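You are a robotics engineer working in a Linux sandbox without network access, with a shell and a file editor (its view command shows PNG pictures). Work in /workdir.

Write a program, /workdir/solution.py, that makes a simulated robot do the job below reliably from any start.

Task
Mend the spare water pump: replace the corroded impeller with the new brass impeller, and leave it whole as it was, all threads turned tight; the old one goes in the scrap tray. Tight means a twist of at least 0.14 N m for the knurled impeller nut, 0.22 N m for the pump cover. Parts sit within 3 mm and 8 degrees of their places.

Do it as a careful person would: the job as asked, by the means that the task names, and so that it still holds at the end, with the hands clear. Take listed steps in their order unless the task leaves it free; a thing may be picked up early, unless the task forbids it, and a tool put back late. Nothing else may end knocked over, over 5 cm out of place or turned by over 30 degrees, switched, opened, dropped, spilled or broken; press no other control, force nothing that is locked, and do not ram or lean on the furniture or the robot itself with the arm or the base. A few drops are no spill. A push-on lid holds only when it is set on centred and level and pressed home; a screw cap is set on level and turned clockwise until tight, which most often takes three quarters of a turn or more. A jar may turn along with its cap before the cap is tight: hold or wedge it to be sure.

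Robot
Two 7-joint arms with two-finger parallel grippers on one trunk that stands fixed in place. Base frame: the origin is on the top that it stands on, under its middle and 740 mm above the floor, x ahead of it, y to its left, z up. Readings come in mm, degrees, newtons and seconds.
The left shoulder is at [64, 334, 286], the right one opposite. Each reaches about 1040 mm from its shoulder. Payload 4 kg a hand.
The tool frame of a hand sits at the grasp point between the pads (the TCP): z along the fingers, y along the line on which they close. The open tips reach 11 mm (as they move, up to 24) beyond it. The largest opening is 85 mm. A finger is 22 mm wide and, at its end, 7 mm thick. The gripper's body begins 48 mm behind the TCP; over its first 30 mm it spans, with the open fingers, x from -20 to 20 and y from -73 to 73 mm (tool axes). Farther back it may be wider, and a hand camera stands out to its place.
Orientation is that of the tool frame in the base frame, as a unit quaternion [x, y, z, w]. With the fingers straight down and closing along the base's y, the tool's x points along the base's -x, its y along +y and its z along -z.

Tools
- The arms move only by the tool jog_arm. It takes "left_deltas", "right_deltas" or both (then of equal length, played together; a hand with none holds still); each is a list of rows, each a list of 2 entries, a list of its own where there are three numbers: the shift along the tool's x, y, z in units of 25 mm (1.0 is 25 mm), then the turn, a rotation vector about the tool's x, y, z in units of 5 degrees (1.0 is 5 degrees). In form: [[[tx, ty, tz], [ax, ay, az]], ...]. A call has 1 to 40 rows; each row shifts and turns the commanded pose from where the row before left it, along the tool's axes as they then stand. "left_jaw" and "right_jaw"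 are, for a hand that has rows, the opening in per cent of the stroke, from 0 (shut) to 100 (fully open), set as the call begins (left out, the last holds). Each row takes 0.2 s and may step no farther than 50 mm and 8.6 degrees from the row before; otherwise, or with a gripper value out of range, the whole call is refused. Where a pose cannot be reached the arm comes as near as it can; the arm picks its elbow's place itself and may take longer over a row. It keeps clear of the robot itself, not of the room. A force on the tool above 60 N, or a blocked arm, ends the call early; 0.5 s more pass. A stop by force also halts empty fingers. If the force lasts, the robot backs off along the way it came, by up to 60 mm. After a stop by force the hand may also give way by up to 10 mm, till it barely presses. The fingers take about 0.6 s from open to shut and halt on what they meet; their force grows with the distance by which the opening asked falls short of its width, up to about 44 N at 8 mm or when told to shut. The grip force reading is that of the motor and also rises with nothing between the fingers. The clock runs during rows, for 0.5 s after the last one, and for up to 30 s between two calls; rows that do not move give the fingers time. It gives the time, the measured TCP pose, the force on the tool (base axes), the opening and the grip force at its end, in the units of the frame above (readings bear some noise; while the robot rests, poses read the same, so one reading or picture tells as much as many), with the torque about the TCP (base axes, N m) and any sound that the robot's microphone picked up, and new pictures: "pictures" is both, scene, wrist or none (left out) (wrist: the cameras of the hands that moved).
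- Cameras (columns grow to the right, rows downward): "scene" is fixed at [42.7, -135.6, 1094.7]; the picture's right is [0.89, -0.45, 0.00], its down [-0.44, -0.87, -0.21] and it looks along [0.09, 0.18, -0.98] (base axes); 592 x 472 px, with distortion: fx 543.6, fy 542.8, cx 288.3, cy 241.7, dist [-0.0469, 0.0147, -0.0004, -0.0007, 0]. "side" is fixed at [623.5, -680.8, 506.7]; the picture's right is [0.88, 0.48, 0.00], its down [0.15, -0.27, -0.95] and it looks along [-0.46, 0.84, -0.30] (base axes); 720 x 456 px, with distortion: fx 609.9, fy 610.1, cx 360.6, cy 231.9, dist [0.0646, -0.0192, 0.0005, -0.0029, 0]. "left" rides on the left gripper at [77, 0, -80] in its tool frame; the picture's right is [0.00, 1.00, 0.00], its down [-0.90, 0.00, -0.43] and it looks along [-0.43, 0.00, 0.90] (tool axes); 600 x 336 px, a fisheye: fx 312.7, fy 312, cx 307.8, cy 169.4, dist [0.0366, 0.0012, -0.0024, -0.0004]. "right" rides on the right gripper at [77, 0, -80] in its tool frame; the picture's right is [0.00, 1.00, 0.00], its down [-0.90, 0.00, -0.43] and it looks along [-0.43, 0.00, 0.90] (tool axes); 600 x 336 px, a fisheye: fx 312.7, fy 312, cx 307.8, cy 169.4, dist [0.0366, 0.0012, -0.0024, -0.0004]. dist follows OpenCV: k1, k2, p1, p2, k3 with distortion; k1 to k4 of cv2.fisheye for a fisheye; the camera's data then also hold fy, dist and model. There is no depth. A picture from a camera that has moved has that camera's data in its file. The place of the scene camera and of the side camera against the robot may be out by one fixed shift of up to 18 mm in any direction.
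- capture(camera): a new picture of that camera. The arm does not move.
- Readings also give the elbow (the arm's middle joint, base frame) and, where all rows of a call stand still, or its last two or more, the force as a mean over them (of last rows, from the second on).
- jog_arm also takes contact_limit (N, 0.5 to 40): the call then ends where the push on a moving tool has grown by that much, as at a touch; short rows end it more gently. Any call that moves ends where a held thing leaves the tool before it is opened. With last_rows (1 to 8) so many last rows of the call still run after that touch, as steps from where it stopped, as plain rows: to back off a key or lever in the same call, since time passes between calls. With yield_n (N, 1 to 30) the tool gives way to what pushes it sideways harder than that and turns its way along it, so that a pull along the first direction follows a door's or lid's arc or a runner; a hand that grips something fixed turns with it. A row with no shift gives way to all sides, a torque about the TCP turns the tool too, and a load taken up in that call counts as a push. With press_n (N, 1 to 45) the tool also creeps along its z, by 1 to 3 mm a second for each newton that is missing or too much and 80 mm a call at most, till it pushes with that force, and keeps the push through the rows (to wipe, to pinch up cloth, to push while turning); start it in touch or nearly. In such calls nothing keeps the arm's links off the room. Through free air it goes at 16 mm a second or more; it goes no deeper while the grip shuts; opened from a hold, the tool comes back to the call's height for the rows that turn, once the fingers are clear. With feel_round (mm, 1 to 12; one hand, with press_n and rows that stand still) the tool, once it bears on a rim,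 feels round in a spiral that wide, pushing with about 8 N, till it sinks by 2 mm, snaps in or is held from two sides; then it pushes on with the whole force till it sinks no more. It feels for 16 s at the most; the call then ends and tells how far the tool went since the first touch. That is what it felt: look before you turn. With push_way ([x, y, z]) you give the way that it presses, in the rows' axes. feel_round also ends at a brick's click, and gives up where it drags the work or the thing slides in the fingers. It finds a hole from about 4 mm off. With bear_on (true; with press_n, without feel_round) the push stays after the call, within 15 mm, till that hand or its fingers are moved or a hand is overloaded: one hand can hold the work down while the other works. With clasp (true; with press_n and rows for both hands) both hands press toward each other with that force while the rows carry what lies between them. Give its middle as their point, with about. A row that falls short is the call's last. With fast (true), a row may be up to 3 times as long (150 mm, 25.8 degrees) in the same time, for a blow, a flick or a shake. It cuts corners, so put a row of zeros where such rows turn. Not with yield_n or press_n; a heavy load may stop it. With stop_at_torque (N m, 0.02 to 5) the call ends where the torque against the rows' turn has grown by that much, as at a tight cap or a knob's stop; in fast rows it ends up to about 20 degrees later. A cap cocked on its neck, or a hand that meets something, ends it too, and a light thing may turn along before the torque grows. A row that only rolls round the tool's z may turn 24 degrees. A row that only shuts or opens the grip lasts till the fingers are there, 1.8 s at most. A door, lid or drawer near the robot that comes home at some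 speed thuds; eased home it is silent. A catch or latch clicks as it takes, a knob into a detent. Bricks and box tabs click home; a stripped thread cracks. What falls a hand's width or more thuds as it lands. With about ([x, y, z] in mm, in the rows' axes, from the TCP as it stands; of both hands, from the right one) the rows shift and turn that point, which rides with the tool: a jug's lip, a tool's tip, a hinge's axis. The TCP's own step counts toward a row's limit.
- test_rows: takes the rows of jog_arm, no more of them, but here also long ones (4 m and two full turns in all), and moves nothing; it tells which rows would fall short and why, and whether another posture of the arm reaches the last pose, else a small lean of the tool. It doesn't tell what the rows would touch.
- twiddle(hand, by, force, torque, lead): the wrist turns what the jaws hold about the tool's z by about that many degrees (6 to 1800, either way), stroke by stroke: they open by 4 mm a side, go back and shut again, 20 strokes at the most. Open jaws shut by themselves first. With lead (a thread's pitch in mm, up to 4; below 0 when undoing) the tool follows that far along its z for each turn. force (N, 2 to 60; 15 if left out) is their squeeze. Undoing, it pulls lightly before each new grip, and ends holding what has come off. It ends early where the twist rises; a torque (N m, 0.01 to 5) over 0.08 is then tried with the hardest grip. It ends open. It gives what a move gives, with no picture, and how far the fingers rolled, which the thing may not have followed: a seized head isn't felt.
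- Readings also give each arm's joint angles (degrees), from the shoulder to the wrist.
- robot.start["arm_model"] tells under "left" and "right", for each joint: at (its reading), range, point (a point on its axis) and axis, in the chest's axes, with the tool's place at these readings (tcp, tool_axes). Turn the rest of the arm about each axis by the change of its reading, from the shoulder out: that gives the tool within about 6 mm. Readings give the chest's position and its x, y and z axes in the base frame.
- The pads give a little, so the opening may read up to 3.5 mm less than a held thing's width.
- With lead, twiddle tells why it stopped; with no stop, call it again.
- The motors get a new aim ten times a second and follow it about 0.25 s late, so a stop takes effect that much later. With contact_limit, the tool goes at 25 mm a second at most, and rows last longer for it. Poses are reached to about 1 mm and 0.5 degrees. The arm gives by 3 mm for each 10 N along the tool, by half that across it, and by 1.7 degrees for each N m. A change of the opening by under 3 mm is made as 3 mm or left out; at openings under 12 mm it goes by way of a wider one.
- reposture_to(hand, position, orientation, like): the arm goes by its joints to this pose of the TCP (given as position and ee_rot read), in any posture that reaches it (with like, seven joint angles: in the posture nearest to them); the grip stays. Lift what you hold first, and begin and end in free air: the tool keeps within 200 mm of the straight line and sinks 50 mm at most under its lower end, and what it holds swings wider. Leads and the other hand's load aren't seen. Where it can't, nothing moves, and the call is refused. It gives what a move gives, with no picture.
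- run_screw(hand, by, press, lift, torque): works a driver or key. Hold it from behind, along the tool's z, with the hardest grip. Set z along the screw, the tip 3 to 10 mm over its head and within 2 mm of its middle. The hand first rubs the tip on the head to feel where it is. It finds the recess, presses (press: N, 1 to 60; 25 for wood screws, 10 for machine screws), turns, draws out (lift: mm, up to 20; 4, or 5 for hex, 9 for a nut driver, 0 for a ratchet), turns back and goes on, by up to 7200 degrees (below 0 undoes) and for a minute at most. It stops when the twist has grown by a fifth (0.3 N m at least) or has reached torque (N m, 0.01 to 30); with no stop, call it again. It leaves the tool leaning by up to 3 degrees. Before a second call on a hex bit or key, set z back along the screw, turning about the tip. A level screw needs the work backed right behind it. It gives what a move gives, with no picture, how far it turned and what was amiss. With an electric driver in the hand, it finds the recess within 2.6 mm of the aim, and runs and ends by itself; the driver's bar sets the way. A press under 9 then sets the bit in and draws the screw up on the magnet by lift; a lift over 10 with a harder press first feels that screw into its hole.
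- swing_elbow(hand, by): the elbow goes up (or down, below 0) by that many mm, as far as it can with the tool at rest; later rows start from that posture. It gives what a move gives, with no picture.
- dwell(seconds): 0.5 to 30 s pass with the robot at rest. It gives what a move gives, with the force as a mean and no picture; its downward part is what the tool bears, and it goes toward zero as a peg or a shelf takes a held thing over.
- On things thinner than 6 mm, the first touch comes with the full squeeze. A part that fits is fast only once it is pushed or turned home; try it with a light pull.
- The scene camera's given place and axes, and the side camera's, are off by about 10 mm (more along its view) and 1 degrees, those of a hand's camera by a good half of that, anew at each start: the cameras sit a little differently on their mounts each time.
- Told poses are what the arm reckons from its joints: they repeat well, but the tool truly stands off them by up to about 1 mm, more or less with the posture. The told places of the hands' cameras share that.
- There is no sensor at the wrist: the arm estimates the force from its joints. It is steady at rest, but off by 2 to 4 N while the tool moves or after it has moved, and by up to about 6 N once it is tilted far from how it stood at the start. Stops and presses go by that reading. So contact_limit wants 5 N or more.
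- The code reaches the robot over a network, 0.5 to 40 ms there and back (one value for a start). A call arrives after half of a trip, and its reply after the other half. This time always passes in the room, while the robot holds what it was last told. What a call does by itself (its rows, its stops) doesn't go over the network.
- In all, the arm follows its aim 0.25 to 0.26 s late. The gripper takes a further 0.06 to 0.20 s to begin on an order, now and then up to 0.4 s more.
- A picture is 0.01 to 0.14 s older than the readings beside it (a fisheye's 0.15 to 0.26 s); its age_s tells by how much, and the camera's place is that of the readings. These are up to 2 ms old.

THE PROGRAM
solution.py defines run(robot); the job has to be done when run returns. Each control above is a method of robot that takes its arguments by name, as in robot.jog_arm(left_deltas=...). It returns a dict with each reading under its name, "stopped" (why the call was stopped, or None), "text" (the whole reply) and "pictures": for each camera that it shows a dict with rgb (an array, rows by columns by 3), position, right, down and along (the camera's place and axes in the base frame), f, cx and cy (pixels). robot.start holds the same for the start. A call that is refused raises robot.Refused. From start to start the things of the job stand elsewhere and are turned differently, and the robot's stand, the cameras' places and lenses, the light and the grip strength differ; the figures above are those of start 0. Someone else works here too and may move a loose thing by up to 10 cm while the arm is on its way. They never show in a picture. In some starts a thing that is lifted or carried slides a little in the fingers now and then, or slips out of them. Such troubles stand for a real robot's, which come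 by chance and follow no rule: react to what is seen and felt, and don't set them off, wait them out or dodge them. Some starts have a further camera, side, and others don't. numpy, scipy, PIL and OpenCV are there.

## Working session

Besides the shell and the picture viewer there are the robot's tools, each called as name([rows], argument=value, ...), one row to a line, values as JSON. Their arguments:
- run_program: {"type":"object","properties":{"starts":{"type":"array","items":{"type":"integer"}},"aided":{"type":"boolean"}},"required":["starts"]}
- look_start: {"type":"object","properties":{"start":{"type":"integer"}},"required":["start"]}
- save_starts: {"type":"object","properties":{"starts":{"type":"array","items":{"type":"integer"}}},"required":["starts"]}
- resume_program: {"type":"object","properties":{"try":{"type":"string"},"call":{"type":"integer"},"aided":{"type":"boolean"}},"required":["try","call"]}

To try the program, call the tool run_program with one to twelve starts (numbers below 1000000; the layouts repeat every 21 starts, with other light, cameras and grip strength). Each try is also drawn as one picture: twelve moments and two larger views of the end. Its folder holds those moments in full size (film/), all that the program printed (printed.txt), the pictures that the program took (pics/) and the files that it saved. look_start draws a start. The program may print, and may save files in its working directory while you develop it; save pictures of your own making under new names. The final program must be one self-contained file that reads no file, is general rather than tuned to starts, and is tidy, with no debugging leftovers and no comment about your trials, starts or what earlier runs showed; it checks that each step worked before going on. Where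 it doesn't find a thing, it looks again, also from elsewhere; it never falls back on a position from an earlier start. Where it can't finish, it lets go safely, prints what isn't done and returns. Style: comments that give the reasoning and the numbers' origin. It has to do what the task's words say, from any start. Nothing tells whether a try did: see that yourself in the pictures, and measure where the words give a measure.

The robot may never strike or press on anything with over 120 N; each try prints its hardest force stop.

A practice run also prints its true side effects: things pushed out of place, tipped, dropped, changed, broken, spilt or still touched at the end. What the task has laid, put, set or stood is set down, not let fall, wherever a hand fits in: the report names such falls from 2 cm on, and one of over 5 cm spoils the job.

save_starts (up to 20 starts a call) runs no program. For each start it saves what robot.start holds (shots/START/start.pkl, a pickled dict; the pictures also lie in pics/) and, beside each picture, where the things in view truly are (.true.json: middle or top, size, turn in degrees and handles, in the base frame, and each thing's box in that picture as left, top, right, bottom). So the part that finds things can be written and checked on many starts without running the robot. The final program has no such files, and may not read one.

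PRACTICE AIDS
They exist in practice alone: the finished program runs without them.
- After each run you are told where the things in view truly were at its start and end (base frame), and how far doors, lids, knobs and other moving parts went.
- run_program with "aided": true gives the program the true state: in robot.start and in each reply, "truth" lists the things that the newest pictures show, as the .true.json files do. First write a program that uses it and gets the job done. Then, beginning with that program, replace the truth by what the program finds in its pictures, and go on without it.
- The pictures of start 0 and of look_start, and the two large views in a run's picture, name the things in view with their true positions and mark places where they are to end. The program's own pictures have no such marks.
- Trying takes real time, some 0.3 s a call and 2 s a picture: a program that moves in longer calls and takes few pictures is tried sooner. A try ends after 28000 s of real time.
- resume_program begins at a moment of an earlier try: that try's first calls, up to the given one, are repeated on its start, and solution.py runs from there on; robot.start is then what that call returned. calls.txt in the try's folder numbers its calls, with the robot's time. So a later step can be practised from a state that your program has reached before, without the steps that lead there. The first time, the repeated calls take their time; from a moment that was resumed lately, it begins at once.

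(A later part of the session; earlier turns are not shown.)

View /workdir/runs/063_start1015/film.png

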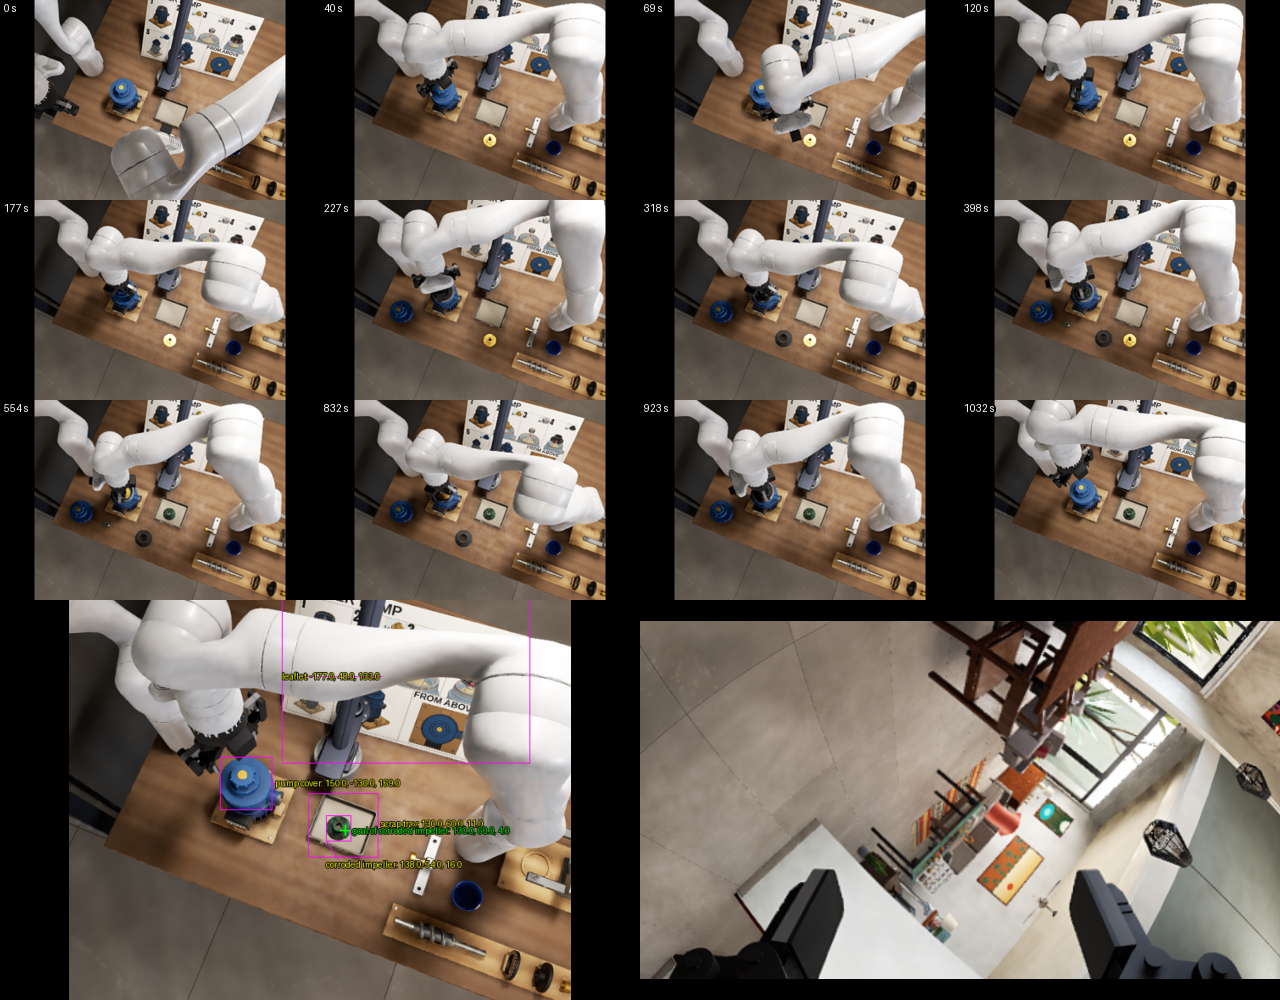

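View /workdir/runs/063_start1019/film.png

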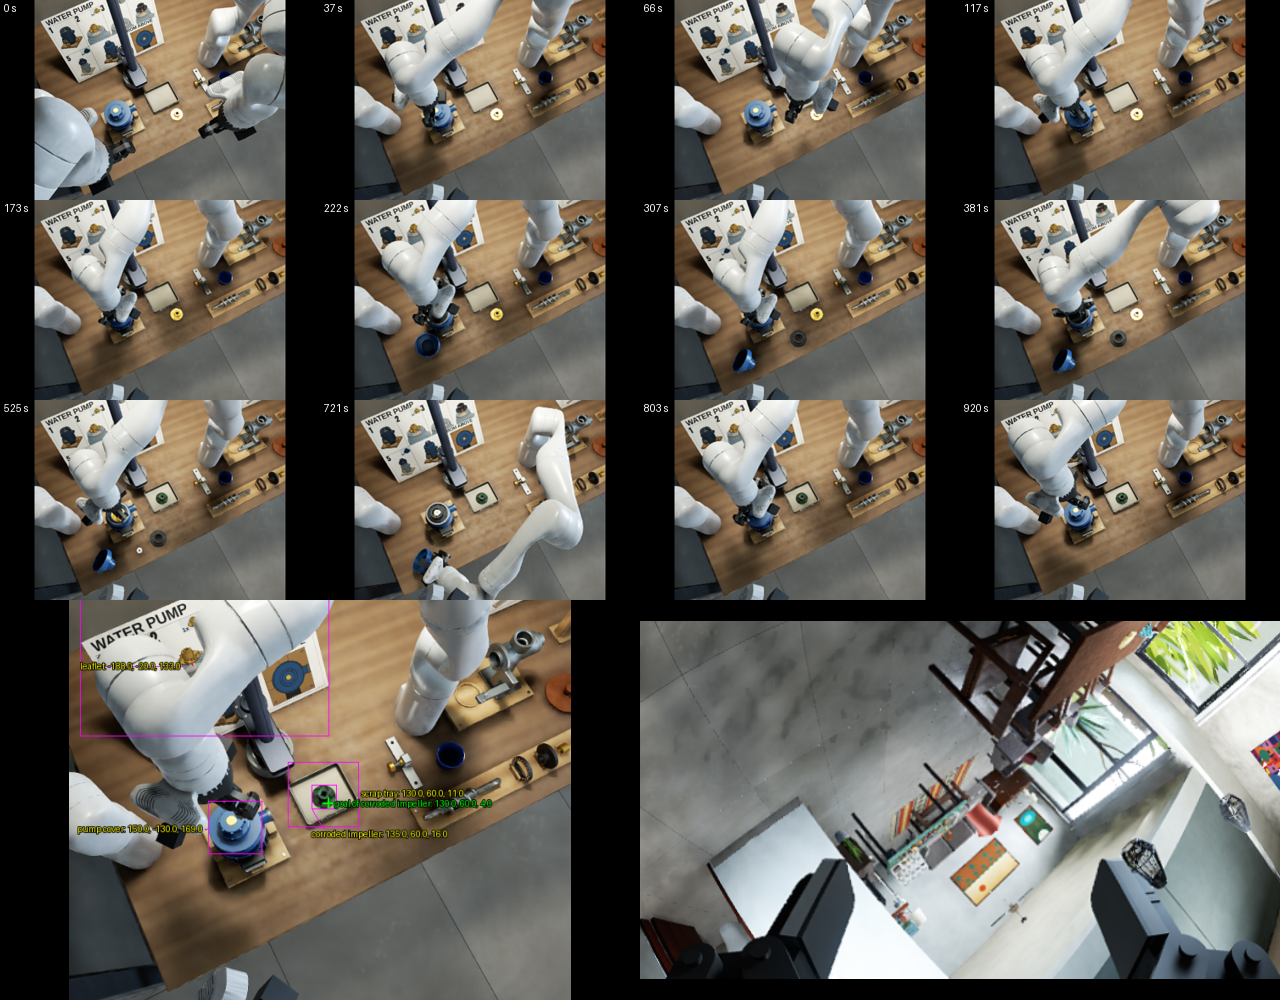

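```bash
cd /workdir && cp solution.py solution_063.py && sed -n 420,860p solution.py
```

```text
    (up to 163). The head is full of edges, so all views have to agree and the colour counts in full."""
    cell, grounds = max(part.radius / 13, 1.3), np.arange(min(part.seat, 133) - 1, 166, 5)
    axes, offsets = np.array(part.postures(propped=True)), lattice(42, cell)
    fits = np.mean([[likeness(view, part, axes, xy, offsets, ground, cell) for ground in grounds]
                    for view in views], axis=0)
    middles = np.add.outer(grounds, [part.height(axis) for axis in axes])
    fits -= np.multiply.outer(middles < 165, apart(offsets, (0, 0)) < 10)
    ground, axis, offset = np.unravel_index(fits.argmax(), fits.shape)
    return float(fits.max()), xy + offsets[offset], axes[axis], grounds[ground]


def fit_on_seat(views, part, xy):
    """The fit of a part that sits level on the axis of that pump, home or up to 20 higher."""
    cell, offsets = max(part.radius / 22, 0.7), lattice(5, 1)
    return np.mean([[likeness(view, part, [UP], xy, offsets, part.seat + rise, cell) for rise in range(0, 21, 4)]
                    for view in views], axis=0).max()


def calibrate(pictures, cover, xy):
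    """Finds how the hand's camera sits, from pictures of the dot on the cover taken at several heights
    and yaws: an error of the camera turns with the hand and the dot does not. Gives the dot's place,
    the camera's mount, and in how many pictures the two agree to within 2."""
    height, guess = cover.seat + cover.top, np.r_[xy, np.zeros(6)]
    play = np.array([60, 60, 25, 25, 25, 3, 3, 3])  # five times the errors that are to be expected
    bounds = guess - play, guess + play

    def misses(x):
        """How far each picture puts the dot from x[:2], in mm."""
        views = [(View(picture, x[2:]), dot) for picture, dot in dots]
        return np.reshape([(view.pixels(np.r_[x[:2], height]) - dot) * view.pixel_size(x[:2], height)
                           for view, dot in views], (-1, 2))

    def misfit(x):
        # Weights: the arm's poses are good to about 0.5; the mount is told to about 5, and 0.5 degrees.
        return np.r_[misses(x).ravel() / 0.5, x[2:5] / 5, x[5:] / 0.5]

    for edges, reach in ((cover.edges, 45), (cover.edges, 20), (cover.edges[:1], 5)):  # the whole cover, then its dot
        views = [View(picture, guess[2:]) for picture in pictures]
        dots = [(view.picture, view.pixels(np.r_[place, height])) for view in views
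                for _, place in match(view, edges, guess[:2], cover.seat, reach, 1)]
        for loss in ("soft_l1", "cauchy"):  # a glint taken for the dot loses its weight
            guess = least_squares(misfit, guess, bounds=bounds, loss=loss, f_scale=3).x
    return guess[:2], guess[2:], int(np.sum(apart(misses(guess), (0, 0)) < 2))


class Table:
    """A map of where the table round the pump has been seen bare."""
    COUNT, CELL = 160, 2.5  # 400 to each side

    def __init__(self, middle, feet):
        self.middle, self.places = middle, middle + grid(self.COUNT, self.CELL)
        self.bare = np.zeros(self.places.shape[:2], bool)
        # The hand gets no nearer than 100 to where the robot stands, and a part may stray by 100.
        self.crowded = np.maximum(200 - np.min([apart(self.places, foot) for foot in feet], axis=0), 0)

    def read(self, view):
        """What a view shows well, and what of that is bare: it has no edges, and the hue of most of the wood
        near the pump. The bounds are as wide as grain and soft shadows make the wood vary."""
        colour, seen = view.plan(self.middle, 0, self.COUNT, self.CELL)
        seen &= apart(self.places, view.place) < 1.2 * view.place[2]  # a flat glance sees under things
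        r, g, b = cv2.split(cv2.GaussianBlur(colour, (0, 0), 1.2))
        red, green, light = r - b, g - (r + b) / 2, (r + g + b) / 3
        wood = seen & (red > 0.28) & (apart(self.places, self.middle) < 260)
        if wood.sum() < 300:  # less than a palm of it, too little to judge its hue by
            return seen, np.zeros_like(seen)
        even = np.hypot(cv2.Sobel(light, -1, 1, 0), cv2.Sobel(light, -1, 0, 1)) / 8 < 0.07
        alike = (np.abs(red - np.median(red[wood])) < 0.17) & (np.abs(green - np.median(green[wood])) < 0.05)
        return seen, seen & even & alike

    def add(self, view):
        self.bare |= self.read(view)[1]

    def suspects(self, view, part):
        """The middles of the squares of 40 by 40 in which a view shows some of the part's colour."""
        colour, _ = view.plan(self.middle, 0, self.COUNT, self.CELL)
        seen, bare = self.read(view)
        share = ndimage.uniform_filter((seen & ~bare & part.colour(*cv2.split(colour))).astype(float), 16)
        return self.places[::16, ::16][share[::16, ::16] > 0.02]

    def cell(self, places):
        steps = np.round((np.asarray(places)[..., :2] - self.middle) / self.CELL) + self.COUNT
        return tuple(np.clip(steps, 0, 2 * self.COUNT).astype(int).T[::-1])

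    def under(self, things, margin):
        return np.any([apart(self.places, xy) < radius + margin for xy, radius, *_ in things], axis=0)

    def patches(self):
        """What is bare, without specks and slivers."""
        return ndimage.binary_opening(self.bare, iterations=3)

    def room(self, ground):
        """For each cell, how far that ground reaches all round it."""
        return ndimage.distance_transform_edt(np.pad(ground, 1))[1:-1, 1:-1] * self.CELL

    def spots(self, things, radius, near):
        """Places to lay a part, 35 or more apart: those with room for the fingers as well first, and the nearer."""
        room, places = self.room(self.patches() & ~self.under(things, 0))[::4, ::4], self.places[::4, ::4]
        merit = np.minimum(room, radius + 35) - 0.1 * apart(places, near) - 0.3 * self.crowded[::4, ::4]
        merit[room < max(radius + 12, 38)] = -np.inf  # 38: the open fingers round the smallest parts
        while np.isfinite(merit.max()):
            best = places[np.unravel_index(merit.argmax(), merit.shape)]
            yield best
            merit[apart(places, best) < 35] = -np.inf

    def known(self, things):
        """A test for places that are 30 inside bare table or known things, so that nothing tall stands there."""
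        room = self.room(self.patches() | self.under(things, 30))
        return lambda places: np.all(room[self.cell(places)] > 30)


# ---------------------------------------------------------------------------------------------------------- moving

def tool_axes(yaw, lean=0.0):
    c, s = bearing(yaw)
    down = np.array([[c, s, 0], [s, -c, 0], [0, 0, -1]])
    return down @ Rotation.from_rotvec([0, -np.radians(lean), 0]).as_matrix()


def tool_pose(model, chest, joints):
    """Place and axes of a tool at these joint angles."""
    turn, shift = np.eye(3), np.zeros(3)
    for at, point, axis, joint in zip(model["at"], model["point"], model["axis"], joints):
        one = Rotation.from_rotvec(np.radians(joint - at) * np.array(axis) / np.linalg.norm(axis)).as_matrix()
        shift = shift + turn @ (point - one @ point)
        turn = turn @ one
    return chest + turn @ model["tcp"] + shift, turn @ np.transpose(model["tool_axes"])


def backed(pose, distance):
    """The pose that lies so far back along the fingers."""
    place, yaw, lean = pose
    return place - distance * tool_axes(yaw, lean)[:, 2], yaw, lean


def tips(width):
    """How far the fingertips reach beyond the TCP at this opening: they swing on arcs, from 11 to 24."""
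    return 24 - 13 * (width / 85) ** 3


def pads(width):
    """The same for where the pads bear."""
    return tips(width) - 7


def corner(angle):
    """How far a corner of the fingers, which are 22 wide, dips below that point when they slant so."""
    return np.abs(bearing(angle)) @ [7, 11]


def clearance(balls, things):
    """The least gap between balls (x, y, z, radius) and upright cylinders (place, radius, bottom, top)."""
    z, size = balls[:, 2], balls[:, 3]
    return min((np.hypot(np.maximum(apart(balls, xy) - radius, 0), z - np.clip(z, bottom, top)) - size).min()
               for xy, radius, bottom, top in things)


@dataclass(eq=False)
class Hold:
    """How a part sits in the hand: its middle and axis in the tool's frame, and its width between the pads."""
    part: Part
    middle: np.ndarray
    axis: np.ndarray
    width: float
    room: float = 7  # between it and each pad of the open hand

    @classmethod
    def on(cls, part, axis=UP, yaw=0, lean=0):
        """The hold that a hand at this yaw and lean has on a part whose axis points that way, if any."""
        axes = tool_axes(yaw, lean)
        hold, (height, aside, width) = cls(part, None, axis @ axes, None), part.rim
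        if hold.askew:  # the jaws span all of it, and it turns between them as it will
            height, width = part.top / 2, 2 * part.radius
        elif axis[2] > 0.9 or abs(hold.slant) < (97 if aside else 45):  # beyond 97 the disc is in the way of the hub
            height, aside, width = part.grip - tips(part.width) + corner(hold.slant), 0, part.width
        if width > 75 or aside and abs(hold.slant) < 140:  # the cover is too wide to span: a finger must go into it
            return None
        pinch = (height - part.top / 2) * axis
        pinch[2] = max(pinch[2], 2.5 + corner(lean) - part.height(axis))  # the fingers stay 2.5 over the ground
        hold.middle, hold.width = [0, aside, pads(width)] - pinch @ axes, width
        return hold

    @property
    def askew(self):
        return abs(self.axis[1]) > 0.3

    @property
    def straight(self):
        return self.axis[2] < -0.99

    @property
    def jaw(self):
        return min(self.width + 2 * self.room, 85)

    @property
    def overhang(self):
        """How far the part stands out to the side of the upright hand."""
        return np.hypot(*self.middle[:2]) + self.part.radius

    @property
    def slant(self):
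        """How far the part is tilted toward the camera's side when the hand is upright."""
        return 0 if self.askew else round(np.degrees(np.arctan2(self.axis[0], -self.axis[2])))

    @property
    def leans(self):
        """Those at which to let go, the better first. Taken with a lean to one side and laid with a lean to
        the other, a part is turned by 76. If that does not right it, it is set at rest on its side, or it
        would tumble on onto its head."""
        tilt = 0 if abs(self.slant) - LEAN <= TOPPLE else np.copysign(self.part.tilts[1], self.slant)
        lean = round(np.clip(tilt - self.slant, -LEAN, LEAN))
        return list(dict.fromkeys([lean, round(lean / 2), 0]))

    @property
    def carry(self):
        """The TCP height for crossing the open pump: the highest that can be under a part is the
        diffuser, at 170, and 16 are left for a part that has slid in the fingers."""
        return self.pose((0, 0), 186, 0, 0)[0][2]

    def pose(self, xy, ground, yaw, lean):
        """The hand's pose when the part touches that ground, with its middle over xy."""
        axes = tool_axes(yaw, lean)
        return np.r_[xy, ground + self.part.height(axes @ self.axis)] - axes @ self.middle, yaw, lean

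    def tipping(self, yaw, lean):
        """How far beside its place the part is let go, if it will then tip onto its foot about its lowest edge."""
        part, axis = self.part, tool_axes(yaw, lean) @ self.axis
        return axis[:2] * (part.top / 2 + part.radius * np.hypot(*axis[:2]) / (1 + axis[2])) if axis[2] > 0.5 else 0

    def approach(self, xy, ground, yaw, lean):
        """Three poses along the fingers: clear of the table's things, at the standoff, and at the part."""
        rest, standoff = self.pose(xy, ground, yaw, lean), self.part.standoff
        clear = np.clip((LOW - rest[0][2]) / np.cos(np.radians(lean)), standoff + 10, 140)
        return backed(rest, clear), backed(rest, standoff), rest

    def next_take(self, yaw, lean):
        """The hold, yaw and lean for taking the part again once it is let go: toward its top, if it is still tipped."""
        tipped = abs(self.slant + lean) > TOPPLE
        axis = self.part.settled(tool_axes(yaw, lean) @ self.axis) if tipped else UP
        lean = tipped * np.copysign(LEAN, self.slant)
        return Hold.on(self.part, axis, yaw, lean), yaw, lean

    def balls(self, pose):
        """The open hand as balls round its told sizes: fingers and body; and last wrist, camera and part."""
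        fingers = [(0, side * (self.jaw / 2 + out), z, radius) for side in (-1, 1)
                   for out, z, radius in ((3, 14, 11), (9, -10, 14), (18, -35, 17), (25, -62, 21))]
        body = [(0, 0, -62, 21), (0, 0, -105, 42), (0, 0, -150, 45)]
        balls = np.array(fingers + body + [(0, 0, -200, 60), (77, 0, -85, 30), (*self.middle, self.part.radius)])
        return np.column_stack([pose[0] + balls[:, :3] @ tool_axes(*pose[1:]).T, balls[:, 3]])

    def sweep(self, way, loaded):
        """The same all along straight legs through these poses."""
        poses = [tuple(a + (b - a) * share for a, b in zip(*leg))
                 for leg in zip(way, way[1:]) for share in np.linspace(0, 1, 7)]
        return np.concatenate([self.balls(pose)[:None if loaded else -1] for pose in poses])


class Arm:
    """The left arm. Rows add to the commanded pose, not the measured one, so that is kept here as `aim`."""

    def __init__(self, robot):
        self.robot, self.read = robot, robot.start
        self.load = None  # a Hold
        self.aim = self.aim_axes = self.yaw = None
        self.lean = 0.0
        self.take_measured()

    @property
    def place(self):
        return np.array(self.read["left_position"], float)

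    @property
    def axes(self):
        return Rotation.from_quat(self.read["left_ee_rot"]).as_matrix()

    @property
    def joints(self):
        return self.read["left_joint angles"]

    @property
    def width(self):
        return self.read["left_width"]

    @property
    def pose(self):
        return self.aim.copy(), self.yaw, self.lean

    def finger(self, side):
        """The corners of the last 45 of a finger, which thickens from 7 to 20 on the way."""
        inner, tip = self.width / 2, tips(self.width)
        outline = (inner, tip), (inner + 7, tip), (inner, tip - 45), (inner + 20, tip - 45)
        return self.place + np.array([(x, side * y, z) for x in (-11, 11) for y, z in outline]) @ self.axes.T

    def straight_yaw(self, xy):
        """The yaw over xy at which the wrist is in the middle of its range."""
        return heading(np.asarray(xy[:2]) - self.robot.start["arm_model"]["left"]["point"][0][:2])

    def take_measured(self):
        """In free air, and after most stops, the arm is commanded to where it is."""
        self.aim, self.aim_axes = self.place, self.axes
        rough = self.straight_yaw(self.aim) - self.joints[6]  # tells which full turn it is in
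        self.yaw = rough + wrap(heading([-self.aim_axes[1, 1], self.aim_axes[0, 1]]) - rough)

    def settle(self):
        """Lets the arm come to rest in free air. Friction leaves it within 0.6 of the commanded place;
        what is beyond that has crept into the reckoning here, and is taken out."""
        self.send([STILL])
        off = self.place - self.aim
        self.aim = self.aim + off - np.clip(off, -0.6, 0.6)

    def rows(self, way, step=48, turn=8):
        """Rows for straight legs through these poses. A row may be 50 and 8.6 degrees long. A mere roll goes
        by 12 a row: any faster, and the wrist lags, so that the elbow swings out to help it."""
        place, axes, yaw, lean, rows = self.aim, self.aim_axes, self.yaw, self.lean, []
        for goal, to_yaw, to_lean in way:
            shift = np.asarray(goal, float) - place
            askew = Rotation.from_matrix(tool_axes(yaw, lean).T @ axes).as_rotvec()  # left over from a stop
            angle = np.hypot(to_yaw - yaw, to_lean - lean) + np.degrees(np.linalg.norm(askew))
            roll = np.allclose([*shift, *askew, lean, to_lean], 0)
            count = int(np.ceil(max(np.linalg.norm(shift) / step, angle / max(turn, 12 * roll)) - 1e-6))
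            for share in np.arange(1, count + 1) / count:
                then = tool_axes(yaw + (to_yaw - yaw) * share, lean + (to_lean - lean) * share)
                then = then @ Rotation.from_rotvec(askew * (1 - share)).as_matrix()
                rows.append([np.round(axes.T @ shift / count / 25, 6).tolist(),
                             np.round(np.degrees(Rotation.from_matrix(axes.T @ then).as_rotvec()) / 5, 6).tolist()])
                axes = then
            place, yaw, lean = place + shift, to_yaw, to_lean
        return rows or [STILL]

    def reaches(self, *way):
        rows = self.rows(way, step=1000, turn=20)
        if len(rows) > 40:  # short turns keep to the real path, but only 40 rows can be tested
            rows = self.rows(way, step=1000, turn=60)
        try:
            return "every row is in reach" in self.robot.test_rows(left_deltas=rows)["text"]
        except self.robot.Refused:  # longer than can be tested
            return False

    def send(self, rows, **options):
        """Runs rows, and tells why they were stopped, if they were. Raises Slip if the load is gone."""
        for first in range(0, len(rows), 40):
            self.read = self.robot.jog_arm(left_deltas=rows[first:first + 40], **options)
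            stop = self.read["stopped"] or ""
            if self.load and ("left the tool" in stop or not self.holds(self.load)):
                raise Slip(f"the {self.load.part.name} slipped from the fingers")
            if stop:
                return stop
        return ""

    def run(self, way, step, **options):
        rows = self.rows(way, step)
        place, self.yaw, self.lean = way[-1]
        self.aim, self.aim_axes = np.array(place, float), tool_axes(self.yaw, self.lean)
        return self.send(rows, **options)

    def is_off(self):
        """By more than a push of 20 N or a tight thread would deflect it."""
        turned = np.degrees(Rotation.from_matrix(self.axes.T @ self.aim_axes).magnitude())
        return np.linalg.norm(self.place - self.aim) > 6 or turned > 5

    def check(self, stop):
        """A pose out of reach is not told as a stop, so the measured pose is compared too, once the
        arm has had time to catch up."""
        if not stop and self.is_off():
            stop = self.send([STILL] * 5)
        if stop or self.is_off():
            self.take_measured()
            raise Blocked(f"the arm did not get where it was sent ({stop or 'out of reach'})")

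    def travel(self, way, **options):
        """A load goes at half speed, 120 mm/s, so that it is not flung if it slips."""
        self.check(self.run(way, 24 if self.load else 48, **options))

    def move(self, place, yaw=None, lean=None):
        self.travel([(place, self.yaw if yaw is None else yaw, self.lean if lean is None else lean)])

    def roll(self, yaw):
        self.move(self.aim, yaw)

    def slide(self, shift, step=4, force=7):
        """Moves gently by that much. True if something holds it back. The force reading wanders by
        some 4 N, so a touch counts only if a second push gets no farther."""
        goal, along = (self.aim + shift, self.yaw, self.lean), shift / (np.linalg.norm(shift) + 1e-9)
        while True:
            before = self.place
            stop = self.run([goal], step, contact_limit=force)
            short = along @ (self.aim - self.place)
            if "row's line" in stop:  # a touch, which leaves the commanded pose on the way
                self.aim -= short * along
                if along @ (self.place - before) < 1.5:
                    return True
            elif short > 3.5 and not stop and "out of reach" not in self.read["text"]:  # touched too late for a stop
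                self.move(self.aim - short * along)
                return True
            else:
                self.check(stop)
                return False

    def slide_to(self, z, **options):
        return self.slide((z - self.aim[2]) * UP, **options)

    def press(self, rows, **options):
        """Rows with a steady push. They leave the commanded pose some mm off, until `come_free`."""
        self.send(rows, **options)
        self.take_measured()

    def come_free(self, z):
        """Rises out of touch, where the commanded pose can be read off the measured one again."""
        self.send(self.rows([(np.r_[self.aim[:2], z], self.yaw, self.lean)], 15) + [STILL] * 2)
        self.take_measured()

    def holds(self, hold):
        """The pads give by some 2, and a part is up to a tenth wider at its corners than at its flats.
        One that is askew may turn to any width. Empty fingers that are shut read 3."""
        play = hold.width - 3 if hold.askew else max(3.5, hold.width / 10)
        return self.read["left_finger_force"] > 8 and abs(self.width - hold.width) < play

    def grip(self, hold):
        self.send([STILL], left_jaw=0)
        if not self.holds(hold):
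            raise Slip(f"the fingers missed the {hold.part.name}")
        self.load = hold

    def open(self, width):
        self.load = None
        self.send([STILL], left_jaw=min(width / 0.85, 100))

    def reposture(self, hand, joints, pose=None):
        """Goes to these joint angles, or to a (place, axes) in the posture nearest to them."""
        model, chest = self.robot.start["arm_model"][hand], np.array(self.read["chest position"])
        place, axes = pose or tool_pose(model, chest, joints)
        self.read = self.robot.reposture_to(hand=hand, position=place.tolist(), like=list(joints),
                                            orientation=Rotation.from_matrix(axes).as_quat().tolist())
        if self.read["stopped"]:
            raise Trouble(f"the {hand} arm was stopped ({self.read['stopped']})")


# --------------------------------------------------------------------------------------------------------- the job

class Job:
    """Every trip starts and ends with the hand upright over the pump."""
```

```bash
cd /workdir && sed -n 860,1260p solution.py
```

```text
    def __init__(self, robot):
        self.robot, self.arm = robot, Arm(robot)
        self.parts = self.cover, self.diffuser, self.nut, self.old, self.new = pump_parts()
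        self.scene = View(robot.start["pictures"]["scene"])
        self.mount, self.shift = np.zeros(6), np.zeros(2)  # the hand camera's errors; see View
        self.right_base = np.array(robot.start["arm_model"]["right"]["point"][0][:2])
        self.feet = [(0, 0), self.right_base]               # where the robot stands near the pump
        self.axis = self.tray = None  # where the pump's axis and the tray's middle are
        self.table = None
        self.yaws = None              # the ends of the hand's stroke over the pump
        self.home = None              # readings from high over the pump, in the middle of that stroke
        self.before = []              # views from all round the pump, before anything was moved
        self.grips = []               # (closing direction, TCP) while the fingers were on the pump
        self.way = []                 # the poses that led away from the pump
        self.twist = 0                # by how much the hand's yaw is past that of the part it holds
        self.misses = []              # poses at which the part of this step was looked for or gripped in vain
        self.shut = []                # poses that the arm set out for and did not get to

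    # ----- getting about

    def fold_right_arm(self):
        """Shoulder to wrist joint angles that stand the right arm over its own base, inside the table's
        outline and clear of the left arm's reach. The upper arm is stood up first, so that the swing
        stays over the base; the left hand moves in before the right forearm takes its place."""
        swing, *_, roll = self.arm.read["right_joint angles"]
        self.arm.reposture("right", [swing, 0, swing - 8, 88, 0, 92, roll])
        self.arm.reposture("right", [-20, 0, -20, 88, 0, 92, roll])
        self.arm.move([250, -50, 400], -90)
        self.arm.reposture("right", [-73, 20, -108, 80, 0, 45, roll])

    def over_pump(self, z, yaw=None):
        self.arm.move([*self.axis, z], yaw, 0)

    def pump_yaw(self, yaw, period):
        """Of the yaws that repeat this one, that nearest to the middle of the hand's stroke over the pump."""
        middle = np.mean(self.yaws)
        return middle + wrap(yaw - middle, period)

    def yaws_at(self, xy, yaw, step=45):
        """The yaws within the wrist's range over xy that are some steps from this one."""
        return yaw + step * round((self.arm.straight_yaw(xy) - yaw) / step) + np.arange(-180, 181, step)

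    def straighten(self):
        """The arm picks its own posture, and may come back to the pump with its wrist flipped or its elbow
        sunk, so that it cannot turn a full stroke. Flipping it back swings the hand wide, so it is done high up."""
        if not self.home:  # the pump has not been found yet
            return
        arm, pose, joints = self.arm, self.arm.pose, self.home["left_joint angles"]

        def flipped():
            return arm.joints[5] * joints[5] < 0

        if flipped():
            for yaw in np.linspace(*self.yaws, 5):
                if flipped() and arm.reaches((np.r_[self.axis, SURVEY], yaw, 0)):
                    self.over_pump(SURVEY, yaw)
                    with suppress(self.robot.Refused):  # from some yaws it finds no way
                        arm.reposture("left", joints, (arm.place, arm.axes))
                        arm.take_measured()
            arm.move(*pose)
        if arm.read["left_elbow"][2] < self.home["left_elbow"][2] - 40:
            arm.read = self.robot.swing_elbow(hand="left", by=200)

    def follow(self, way):
        self.way = (self.way or [self.arm.pose]) + way
        self.arm.travel(way)

    def set_out(self, route):
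        """Changes over to a route, where the two part. The turn over the pump that a route begins with
        is not undone on the way back."""
        shared = sum(one is other for one, other in zip(self.way, route))
        self.leave(max(shared - 1, 0))
        self.way = route
        wary = dict(contact_limit=12) if self.misses and not self.arm.load else {}  # see `margin`
        self.arm.travel(route[shared:] if shared else [(route[0][0], self.arm.yaw, 0), *route], **wary)

    def leave(self, until=0):
        """Goes back the way it came, from the leg of it that the hand is on."""
        if self.way:
            places = np.array([place for place, _, _ in self.way])
            off = np.linalg.norm(places - self.arm.place, axis=1)
            detours = off[:-1] + off[1:] - np.linalg.norm(np.diff(places, axis=0), axis=1)
            leg = max(np.argmax(detours < detours.min() + 1), until)
            self.arm.travel(self.way[until:leg + 1][::-1])
            self.way = []
            if not until:
                self.straighten()

    def get_back(self):
        """Returns to the pump. The arm may have come by a posture in which the way back is shut;
        then the hand steps aside and goes up from there."""
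        try:
            self.leave()
        except Blocked:
            if not self.way:
                raise
            self.arm.travel(self.way_out())
            self.way = []
            self.straighten()

    def way_out(self):
        arm, hub = self.arm, self.way[0]
        things, hold = self.things(), arm.load or Hold.on(self.diffuser)  # if empty, fingers half open
        clear = np.r_[arm.aim[:2], max(arm.aim[2], LOW)]
        for turn, step, angle in product((0, 45, -45, 90, -90), (0, 50, 100), range(0, 360, 45)):
            aside, yaw = clear + np.r_[step * bearing(angle), 0], arm.yaw + turn
            way = [(clear, arm.yaw, 0), (aside, yaw, 0), (np.r_[aside[:2], max(hub[0][2], HIGH)], yaw, 0), hub]
            if clearance(hold.balls(way[1]), things) > 0 and arm.reaches(*way):
                return way
        raise Trouble("the arm finds no way back to the pump")

    # ----- planning

    def things(self, but=None):
        """What stands on the table, as upright cylinders (place, radius, bottom, top)."""
        things = [(self.axis, PUMP_RADIUS, 0, 150),
                  (self.axis, 76, 58, 150),   # the ring that its terminal box and outlet stand in
                  (self.axis, 48, 150, 198),  # its cover
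                  (self.tray, 60, 0, TRAY_RIM)]
        things += [(part.place, part.radius, 0, part.ground + (2 * part.radius if part.tilted else part.top))
                   for part in self.parts if not part.in_pump and part is not but]
        return [thing for thing in things if thing[0] is not None]

    def obstacles(self, part, xy):
        """The same, without a part at xy and what it lies in or on."""
        in_tray, in_head = apart(xy, self.tray) < TRAY_INSIDE, apart(xy, self.axis) < 50
        return [thing for thing in self.things(but=part)
                if not (in_tray and thing[0] is self.tray or in_head and thing[0] is self.axis)]

    def missed(self, xy, reach=30):
        return sum(apart(place, xy) < reach for place, _, _ in self.misses)

    def margin(self, xy):
        """The balls and cylinders are drawn wide. After a miss they may overlap, and the hand feels its way."""
        return -10 if self.missed(xy) and not self.arm.load else 2

    def approaches(self, choices, xy, ground, chosen):
        """For those (hold, yaw, lean) that leave the hand room at xy, the best first: the hold, the yaw for
        leaving the pump, and the poses of its approach. Costs are in mm of room given up."""
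        arm, found = self.arm, []
        things, known = self.obstacles(choices[0][0].part, xy), self.table.known(self.things())
        for hold, yaw, lean in choices:
            low, near, rest = hold.approach(xy + hold.tipping(yaw, lean) * (hold is arm.load), ground, yaw, lean)
            gap = clearance(hold.sweep([low, rest], hold is arm.load), things)
            wrist, camera = hold.balls(rest)[-3:-1]
            # A part that slips from a height fares badly, so the crossing is kept short: as much of
            # the turn as can be is made over the pump's middle, where it would only drop back.
            start = np.clip(yaw, *self.yaws)
            cost = abs(yaw - start) / 3 + abs(start - arm.yaw) / 15 - min(gap, 20)
            cost -= (15 + abs(lean)) * (known(wrist) + known(camera))  # a lean brings them out and down
            cost += 40 * sum(apart(at, rest[0]) < 30 and abs(wrap(yaw - was, 180)) < 20 for at, was, _ in self.misses)
            shut = any(apart(at, near[0]) < 50 and abs(yaw - was) < 30 for at, was, _ in self.shut)
            if gap > self.margin(xy) and not shut and (known(camera) or not chosen):
                found.append((cost, (hold, start, low, near, backed(rest, -5))))
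        return [approach for _, approach in sorted(found, key=FIRST)]

    def crossing(self, hold, goal):
        """The places to go by from over the pump to a goal, so as to keep wide of the right arm's base. It is 60
        in radius, and the hand itself gets by at 130 in some postures only."""
        def wide(xy, by):
            return base + (xy - base) * max(by / apart(xy, base), 1)

        base, gap = self.right_base, max(135, 60 + hold.overhang)
        hub = wide(self.axis, gap)
        way = goal[:2] - hub
        share = (base - hub) @ way / (way @ way + 1e-9)
        nearest = hub + share * way
        bend = [np.r_[wide(nearest, gap + 20), goal[2]]] if 0 < share < 1 and apart(nearest, base) < gap else []
        return [np.r_[hub, hold.carry], *bend]

    def routes(self, choices, xy, ground, chosen=False):
        """Ways from over the pump to the standoff from a part that rests at xy, each with its hold, for these
        (hold, yaw, lean), the best first. Where the place was `chosen`, not given, the way has to be a
        direct one, and the camera too has to be over known ground."""
        arm, approaches = self.arm, self.approaches(choices, xy, ground, chosen)
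        things, known = self.obstacles(choices[0][0].part, xy), self.table.known(self.things())

        def free(hold, way):  # a part that is fetched comes back this way; it needs no more room than it starts with
            needed = min(self.margin(xy), clearance(hold.balls(way[-1]), things) - 1)
            return (clearance(hold.sweep(way, hold is arm.load), things) > self.margin(xy)
                    and clearance(hold.sweep(way[-2:], True), things) > needed)

        for hold, _, low, near, beyond in approaches:
            if self.way and hold is arm.load:  # on the table already: stay low
                way = [self.way[-2], low]
                if free(hold, way) and known(np.linspace(way[0][0], low[0], 7)[1:]):
                    if arm.reaches(*way, beyond, *way[::-1]):
                        yield self.way[:-1] + [low, near], hold
        # The right forearm overhangs a part of the table. The hand gets under it from a place beside it.
        sides = [xy + radius * bearing(angle) for radius in (120, 180) for angle in range(0, 360, 30) if not chosen]
        for side in [None, *sorted(filter(known, sides), key=lambda side: apart(side, self.axis) + apart(side, xy))]:
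            for hold, start, low, near, beyond in approaches:
                top = max(hold.carry, low[0][2])
                places = [np.r_[low[0][:2], top]] if side is None else [np.r_[side, top], np.r_[side, low[0][2]]]
                way = [(place, start, 0) for place in self.crossing(hold, places[0])]
                way += [*[(place, *low[1:]) for place in places], low]
                back = self.way[::-1] or [(way[0][0], arm.yaw, 0)]
                if free(hold, way[1:]) and arm.reaches(*back, *way, beyond, *way[::-1]):
                    yield way + [near], hold

    def route(self, *arguments):
        return next(self.routes(*arguments), None)

    def route_to(self, part):
        """A route for taking a part as it lies, from as nearly over its top as the hand gets. As a last
        resort the hand lies almost flat, camera up, to reach in between the pump and the robot."""
        def awkwardness(choice):
            hold, _, lean = choice
            return abs(lean) > LEAN, hold.askew, abs(lean if hold.askew else hold.slant)

        choices = [(Hold.on(part, part.axis, yaw, lean), yaw, lean)
                   for yaw in self.yaws_at(part.place, part.yaw) for lean in (0, 20, -20, LEAN, -LEAN, -62)]
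        choices = sorted(filter(FIRST, choices), key=awkwardness)
        routes = (self.route(list(alike), part.place, part.ground) for _, alike in groupby(choices, awkwardness))
        return next(filter(None, routes), None)

    def route_round(self, part):
        """A route for taking a part from straight above, by whatever of it the fingers get round. For the
        nut in the pump's head they close along the wall, and keep 4 nearer to the shaft so as to pass it."""
        outward, cramped = heading(part.place - self.axis), part is self.nut and part.ground > HEAD
        width = min(2 * part.radius, 71)  # the widest that leaves the open fingers their room
        hold = Hold(part, np.array([0, 0, pads(width)]), np.array([0, 1, 0]), width, room=2.5 if cramped else 7)
        yaws = [yaw for yaw in self.yaws_at(part.place, outward) if not cramped or abs(wrap(yaw - outward, 180)) < 1]
        xy, ground = part.place - 4 * cramped * bearing(outward), part.ground + part.height(part.axis) - part.radius
        return self.route([(hold, yaw, 0) for yaw in yaws], xy, ground)

    def route_to_disc(self, part):
        """A route for pinching the disc of a part that stands on edge, where the fingers cannot get at its hub.
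        The tips go 12 down the disc: in the pump's head they then stay just over hub and shaft. The hold is
        that after the pinch, and the offset is from the pads to the part's middle."""
        (disc, rim, _, top), (height, aside, wall) = part.body, part.rim
        level, upward = np.r_[bearing(heading(part.axis)), 0], UP - part.axis[2] * part.axis
        pinch = np.r_[part.place, part.ground + part.height(part.axis)] + (rim - top) / 2 * part.axis
        pinch += (disc - 5) * upward / np.linalg.norm(upward)
        if aside:  # the cover is hollow, so it swings round until it hangs head down by its wall
            axis, offset, width, room = -UP, (height - top / 2) * UP - aside * level, wall, rim
        else:      # a disc, 8 thick with its vanes, is stood straight
            axis, offset, width, room = level, (top - rim) / 2 * level - (disc - 5) * UP, 8, 6
        yaws = [yaw for yaw in self.yaws_at(part.place, heading(level)) if abs(wrap(yaw - heading(level), 180)) > 89]
        choices = [(Hold(part, [0, 0, pads(width)] + offset @ axes, axis @ axes, width, room), yaw, 0)
                   for yaw, axes in zip(yaws, map(tool_axes, yaws))]
        return self.route(choices, (pinch + offset)[:2], (pinch + offset)[2] - part.height(axis))

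    def route_to_propped(self, part):
        """A route for taking a part that is in none of its usual postures. After some misses, its tilt is ignored."""
        routes = [self.route_round, self.route_to]
        if part.propped and part is not self.nut and self.missed(part.place) < 3:
            on_edge = part.ground > HEAD and abs(part.axis[2]) < 0.4 and part is not self.cover
            routes = [self.route_to_disc if on_edge else self.route_to, self.route_round]
        route = next(filter(None, (route(part) for route in routes)), None)
        if not route:
            raise Trouble(f"the hand cannot get at the {part.name}")
        return route

    # ----- finding the pump

    def look(self):
        self.arm.settle()  # a picture is up to 0.26 s old, and the arm settles 0.25 s late
        view = View(self.robot.capture(camera="left")["pictures"]["left"], self.mount, self.shift)
        for side in (-1, 1):  # their grey edges could pass for the nut's
            view.hide(self.arm.finger(side))
        if self.table:
            self.table.add(view)
        return view

    def survey(self, stops, z):
        """Views from over these (place, yaw). The hand keeps within 300 of the trunk, where the room is
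        free at this height, and turns so that it gets there."""
        arm = self.arm
        for xy, yaw in stops:
            place = np.r_[xy * min(1, 300 / apart(xy, (0, 0))), z]
            ways = ([(np.r_[arm.aim[:2], z], arm.yaw, 0), (place, yaw + turn, 0)] for turn in (0, 45, -45, 90, -90))
            way = next((way for way in ways if arm.reaches(*way)), None)
            if way:
                with suppress(Blocked):
                    self.follow(way)
                    yield self.look()
                self.get_back()

    def find_pump(self):
        """Looks where the scene camera has the cover, and then from a ring round the trunk. Each place is
        looked at from three sides, for glare can wash the cover out from one, and the camera's errors cancel."""
        cover, found = self.cover, []
        places = [xy for _, xy in sightings(self.scene, cover, (0, 0), cover.seat, 330)[:2]]
        places += [220 * bearing(angle) for angle in (-20, -60, 20, -100, -140)]
        stops = [(xy, self.arm.straight_yaw(xy) + turn) for xy in places for turn in (0, 120, -120)]
        for view in self.survey(stops, 400):
            for sighting in sightings(view, cover, self.arm.aim[:2], cover.seat, 200)[:2]:
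                found.append(sighting)
                fits, alike = zip(*[(fit, xy) for fit, xy in found if apart(xy, sighting[1]) < 30])
                # Other things fit by up to 0.45, so two views of one of those are not enough.
                if len(fits) > 1 and sum(fits) > 0.9 and self.sight_pump(np.mean(alike, axis=0)):
                    return
        raise Trouble("the pump is nowhere to be seen")

    def yaw_range(self, xy):
        """The yaws at which the hand can work on a pump at xy. A stretch of them should allow a quarter
        turn with some to spare; of such, that is taken which has the camera facing most nearly ahead."""
        def works(yaw):
            return self.arm.reaches(*[(np.r_[xy, z], yaw, 0) for z in (self.arm.aim[2], 155)])  # below any grip

        straight = 15 * round(self.arm.straight_yaw(xy) / 15)
        stretches = [list(yaws) for good, yaws in groupby(range(straight - 195, straight + 196, 15), works) if good]
        # At most 240 of each is used: farther round, the elbow has to swing out to help the wrist.
        stretches = [sorted(one, key=lambda yaw: abs(yaw - straight))[:17] for one in stretches if np.ptp(one) >= 45]
        return min(((min(one), max(one)) for one in stretches),
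                   key=lambda ends: (-min(np.ptp(ends), 105), abs(np.mean(ends))), default=None)

    def sight_pump(self, xy):
        """Calibrates on what looks like the cover. A picture of one, as on the leaflet, fails here,
        because it does not keep its place between the views."""
        arm, start, pictures = self.arm, self.arm.pose, []
        yaws = self.yaw_range(xy) if apart(xy, (0, 0)) < 330 else None
        if yaws is None:
            return False
        for z, share in zip((400, SURVEY, 250, 250, 250, 250, SURVEY, SURVEY), (0.5, 0, 0, 0.33, 0.67, 1, 1, 0.5)):
            pose = np.r_[xy, z], yaws[0] + share * np.ptp(yaws), 0
            if arm.reaches(pose):
                arm.move(*pose)
                pictures.append(self.look().picture)
        axis, mount, agreeing = calibrate(pictures, self.cover, xy)
        if agreeing < 5:  # four would only just fix the eight unknowns
            arm.move(*start)
            return False
        self.axis, self.mount, self.way = axis, mount, []
        yaws = self.yaw_range(axis) or yaws
        half = np.ptp(yaws) // 45 * 45 / 2  # a stroke is a multiple of 45 long, so that each new grip meets flats
        self.yaws = np.mean(yaws) - half, np.mean(yaws) + half
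        self.table = Table(axis, self.feet)
        for picture in pictures:
            self.table.add(View(picture, mount))
        self.over_pump(SURVEY, np.mean(self.yaws))
        self.home = arm.read
        self.over_pump(HIGH)
        return True

    def feel_axis(self):
        """Shut on a part of the pump, the hand is drawn onto its axis along the line of closing."""
        self.grips.append((self.arm.axes[:2, 1], self.arm.place[:2]))

    def refine_axis(self):
        """Grips at several yaws give the axis to a few tenths. The camera is out by as much elsewhere."""
        ways, places = np.array(self.grips).transpose(1, 0, 2)
        change = np.linalg.lstsq(ways, np.sum(ways * (places - self.axis), axis=1), rcond=0.2)[0]
        self.axis, self.shift = self.axis + change, self.shift + change

    def find_shaft(self):
        """Reads how the shaft's square is turned, where it shows bright in the old impeller's hub. The
        camera is brought nearly over it, so that the stud on it hides nothing."""
        old, readings = self.old, []
        for turn in (0, 30, -30, 45, -45):
            yaw = np.mean(self.yaws) + turn
            pose = np.r_[self.axis - 60 * bearing(yaw), 205], yaw, 0
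            if len(readings) < 3 and self.arm.reaches(pose):
                self.follow([pose])
                readings.append(square_yaw(self.look(), self.axis, old.seat + old.top, old.square))
                self.leave()
        total = sum(clarity * np.exp(4j * np.radians(yaw)) for yaw, clarity in readings)
        if abs(total) < 0.3:  # less than one clear reading
            raise Trouble("the square of the shaft cannot be made out")
        old.yaw = self.new.seat_yaw = np.degrees(np.angle(total)) / 4 + 22.5  # see `note`

    # ----- finding the loose things

    def tour(self, guesses):
        """Views from over these places, from halfway to them, and then from all round the pump."""
        stops = [(xy + share * (self.axis - xy), np.mean(self.yaws) + turn)
                 for xy in guesses for share, turn in ((0, 30), (0.5, -30))]
        ring = [(self.axis + 150 * bearing(60 * count), self.yaws[count % 2]) for count in range(6)]
        ring.sort(key=lambda stop: apart(stop[0], guesses[0]) if guesses else 0)
        return self.survey(stops + ring, SURVEY)

    def map_table(self):
        self.before = list(self.tour([]))

    def search(self, name, find, guess=None):
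        """Looks from one place after another until `find` sees the thing clearly, or takes the best of
        all. Gives its place and the view of it."""
        best = (0.5, None, None)
        for view in self.tour([xy for _, xy in find(self.scene)[:1]] if guess is None else [guess]):
            best = max([best] + [(fit, xy, view) for fit, xy in find(view)], key=FIRST)
            if best[0] > 0.68:  # other things on the table fit by up to 0.64
                break
        self.leave()
        if best[1] is None:
            raise Trouble(f"the {name} is nowhere to be seen")
        return best[1:]

    def find_tray(self):
        def find(view):  # the pump's board has a like outline
            return [(fit, xy) for fit, xy in match_tray(view, self.axis, 350) if apart(xy, self.axis) > 110]

        self.tray, _ = self.search("scrap tray", find, self.tray)

    def find_impeller(self):
        def find(view):  # the pump's brass fittings are within 70 of its axis
            return [(fit, xy) for fit, xy in sightings(view, self.new, self.axis, 0, 400) if apart(xy, self.axis) > 70]

        xy, view = self.search(self.new.name, find)
        self.note(self.new, view, xy, UP, 0)
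```

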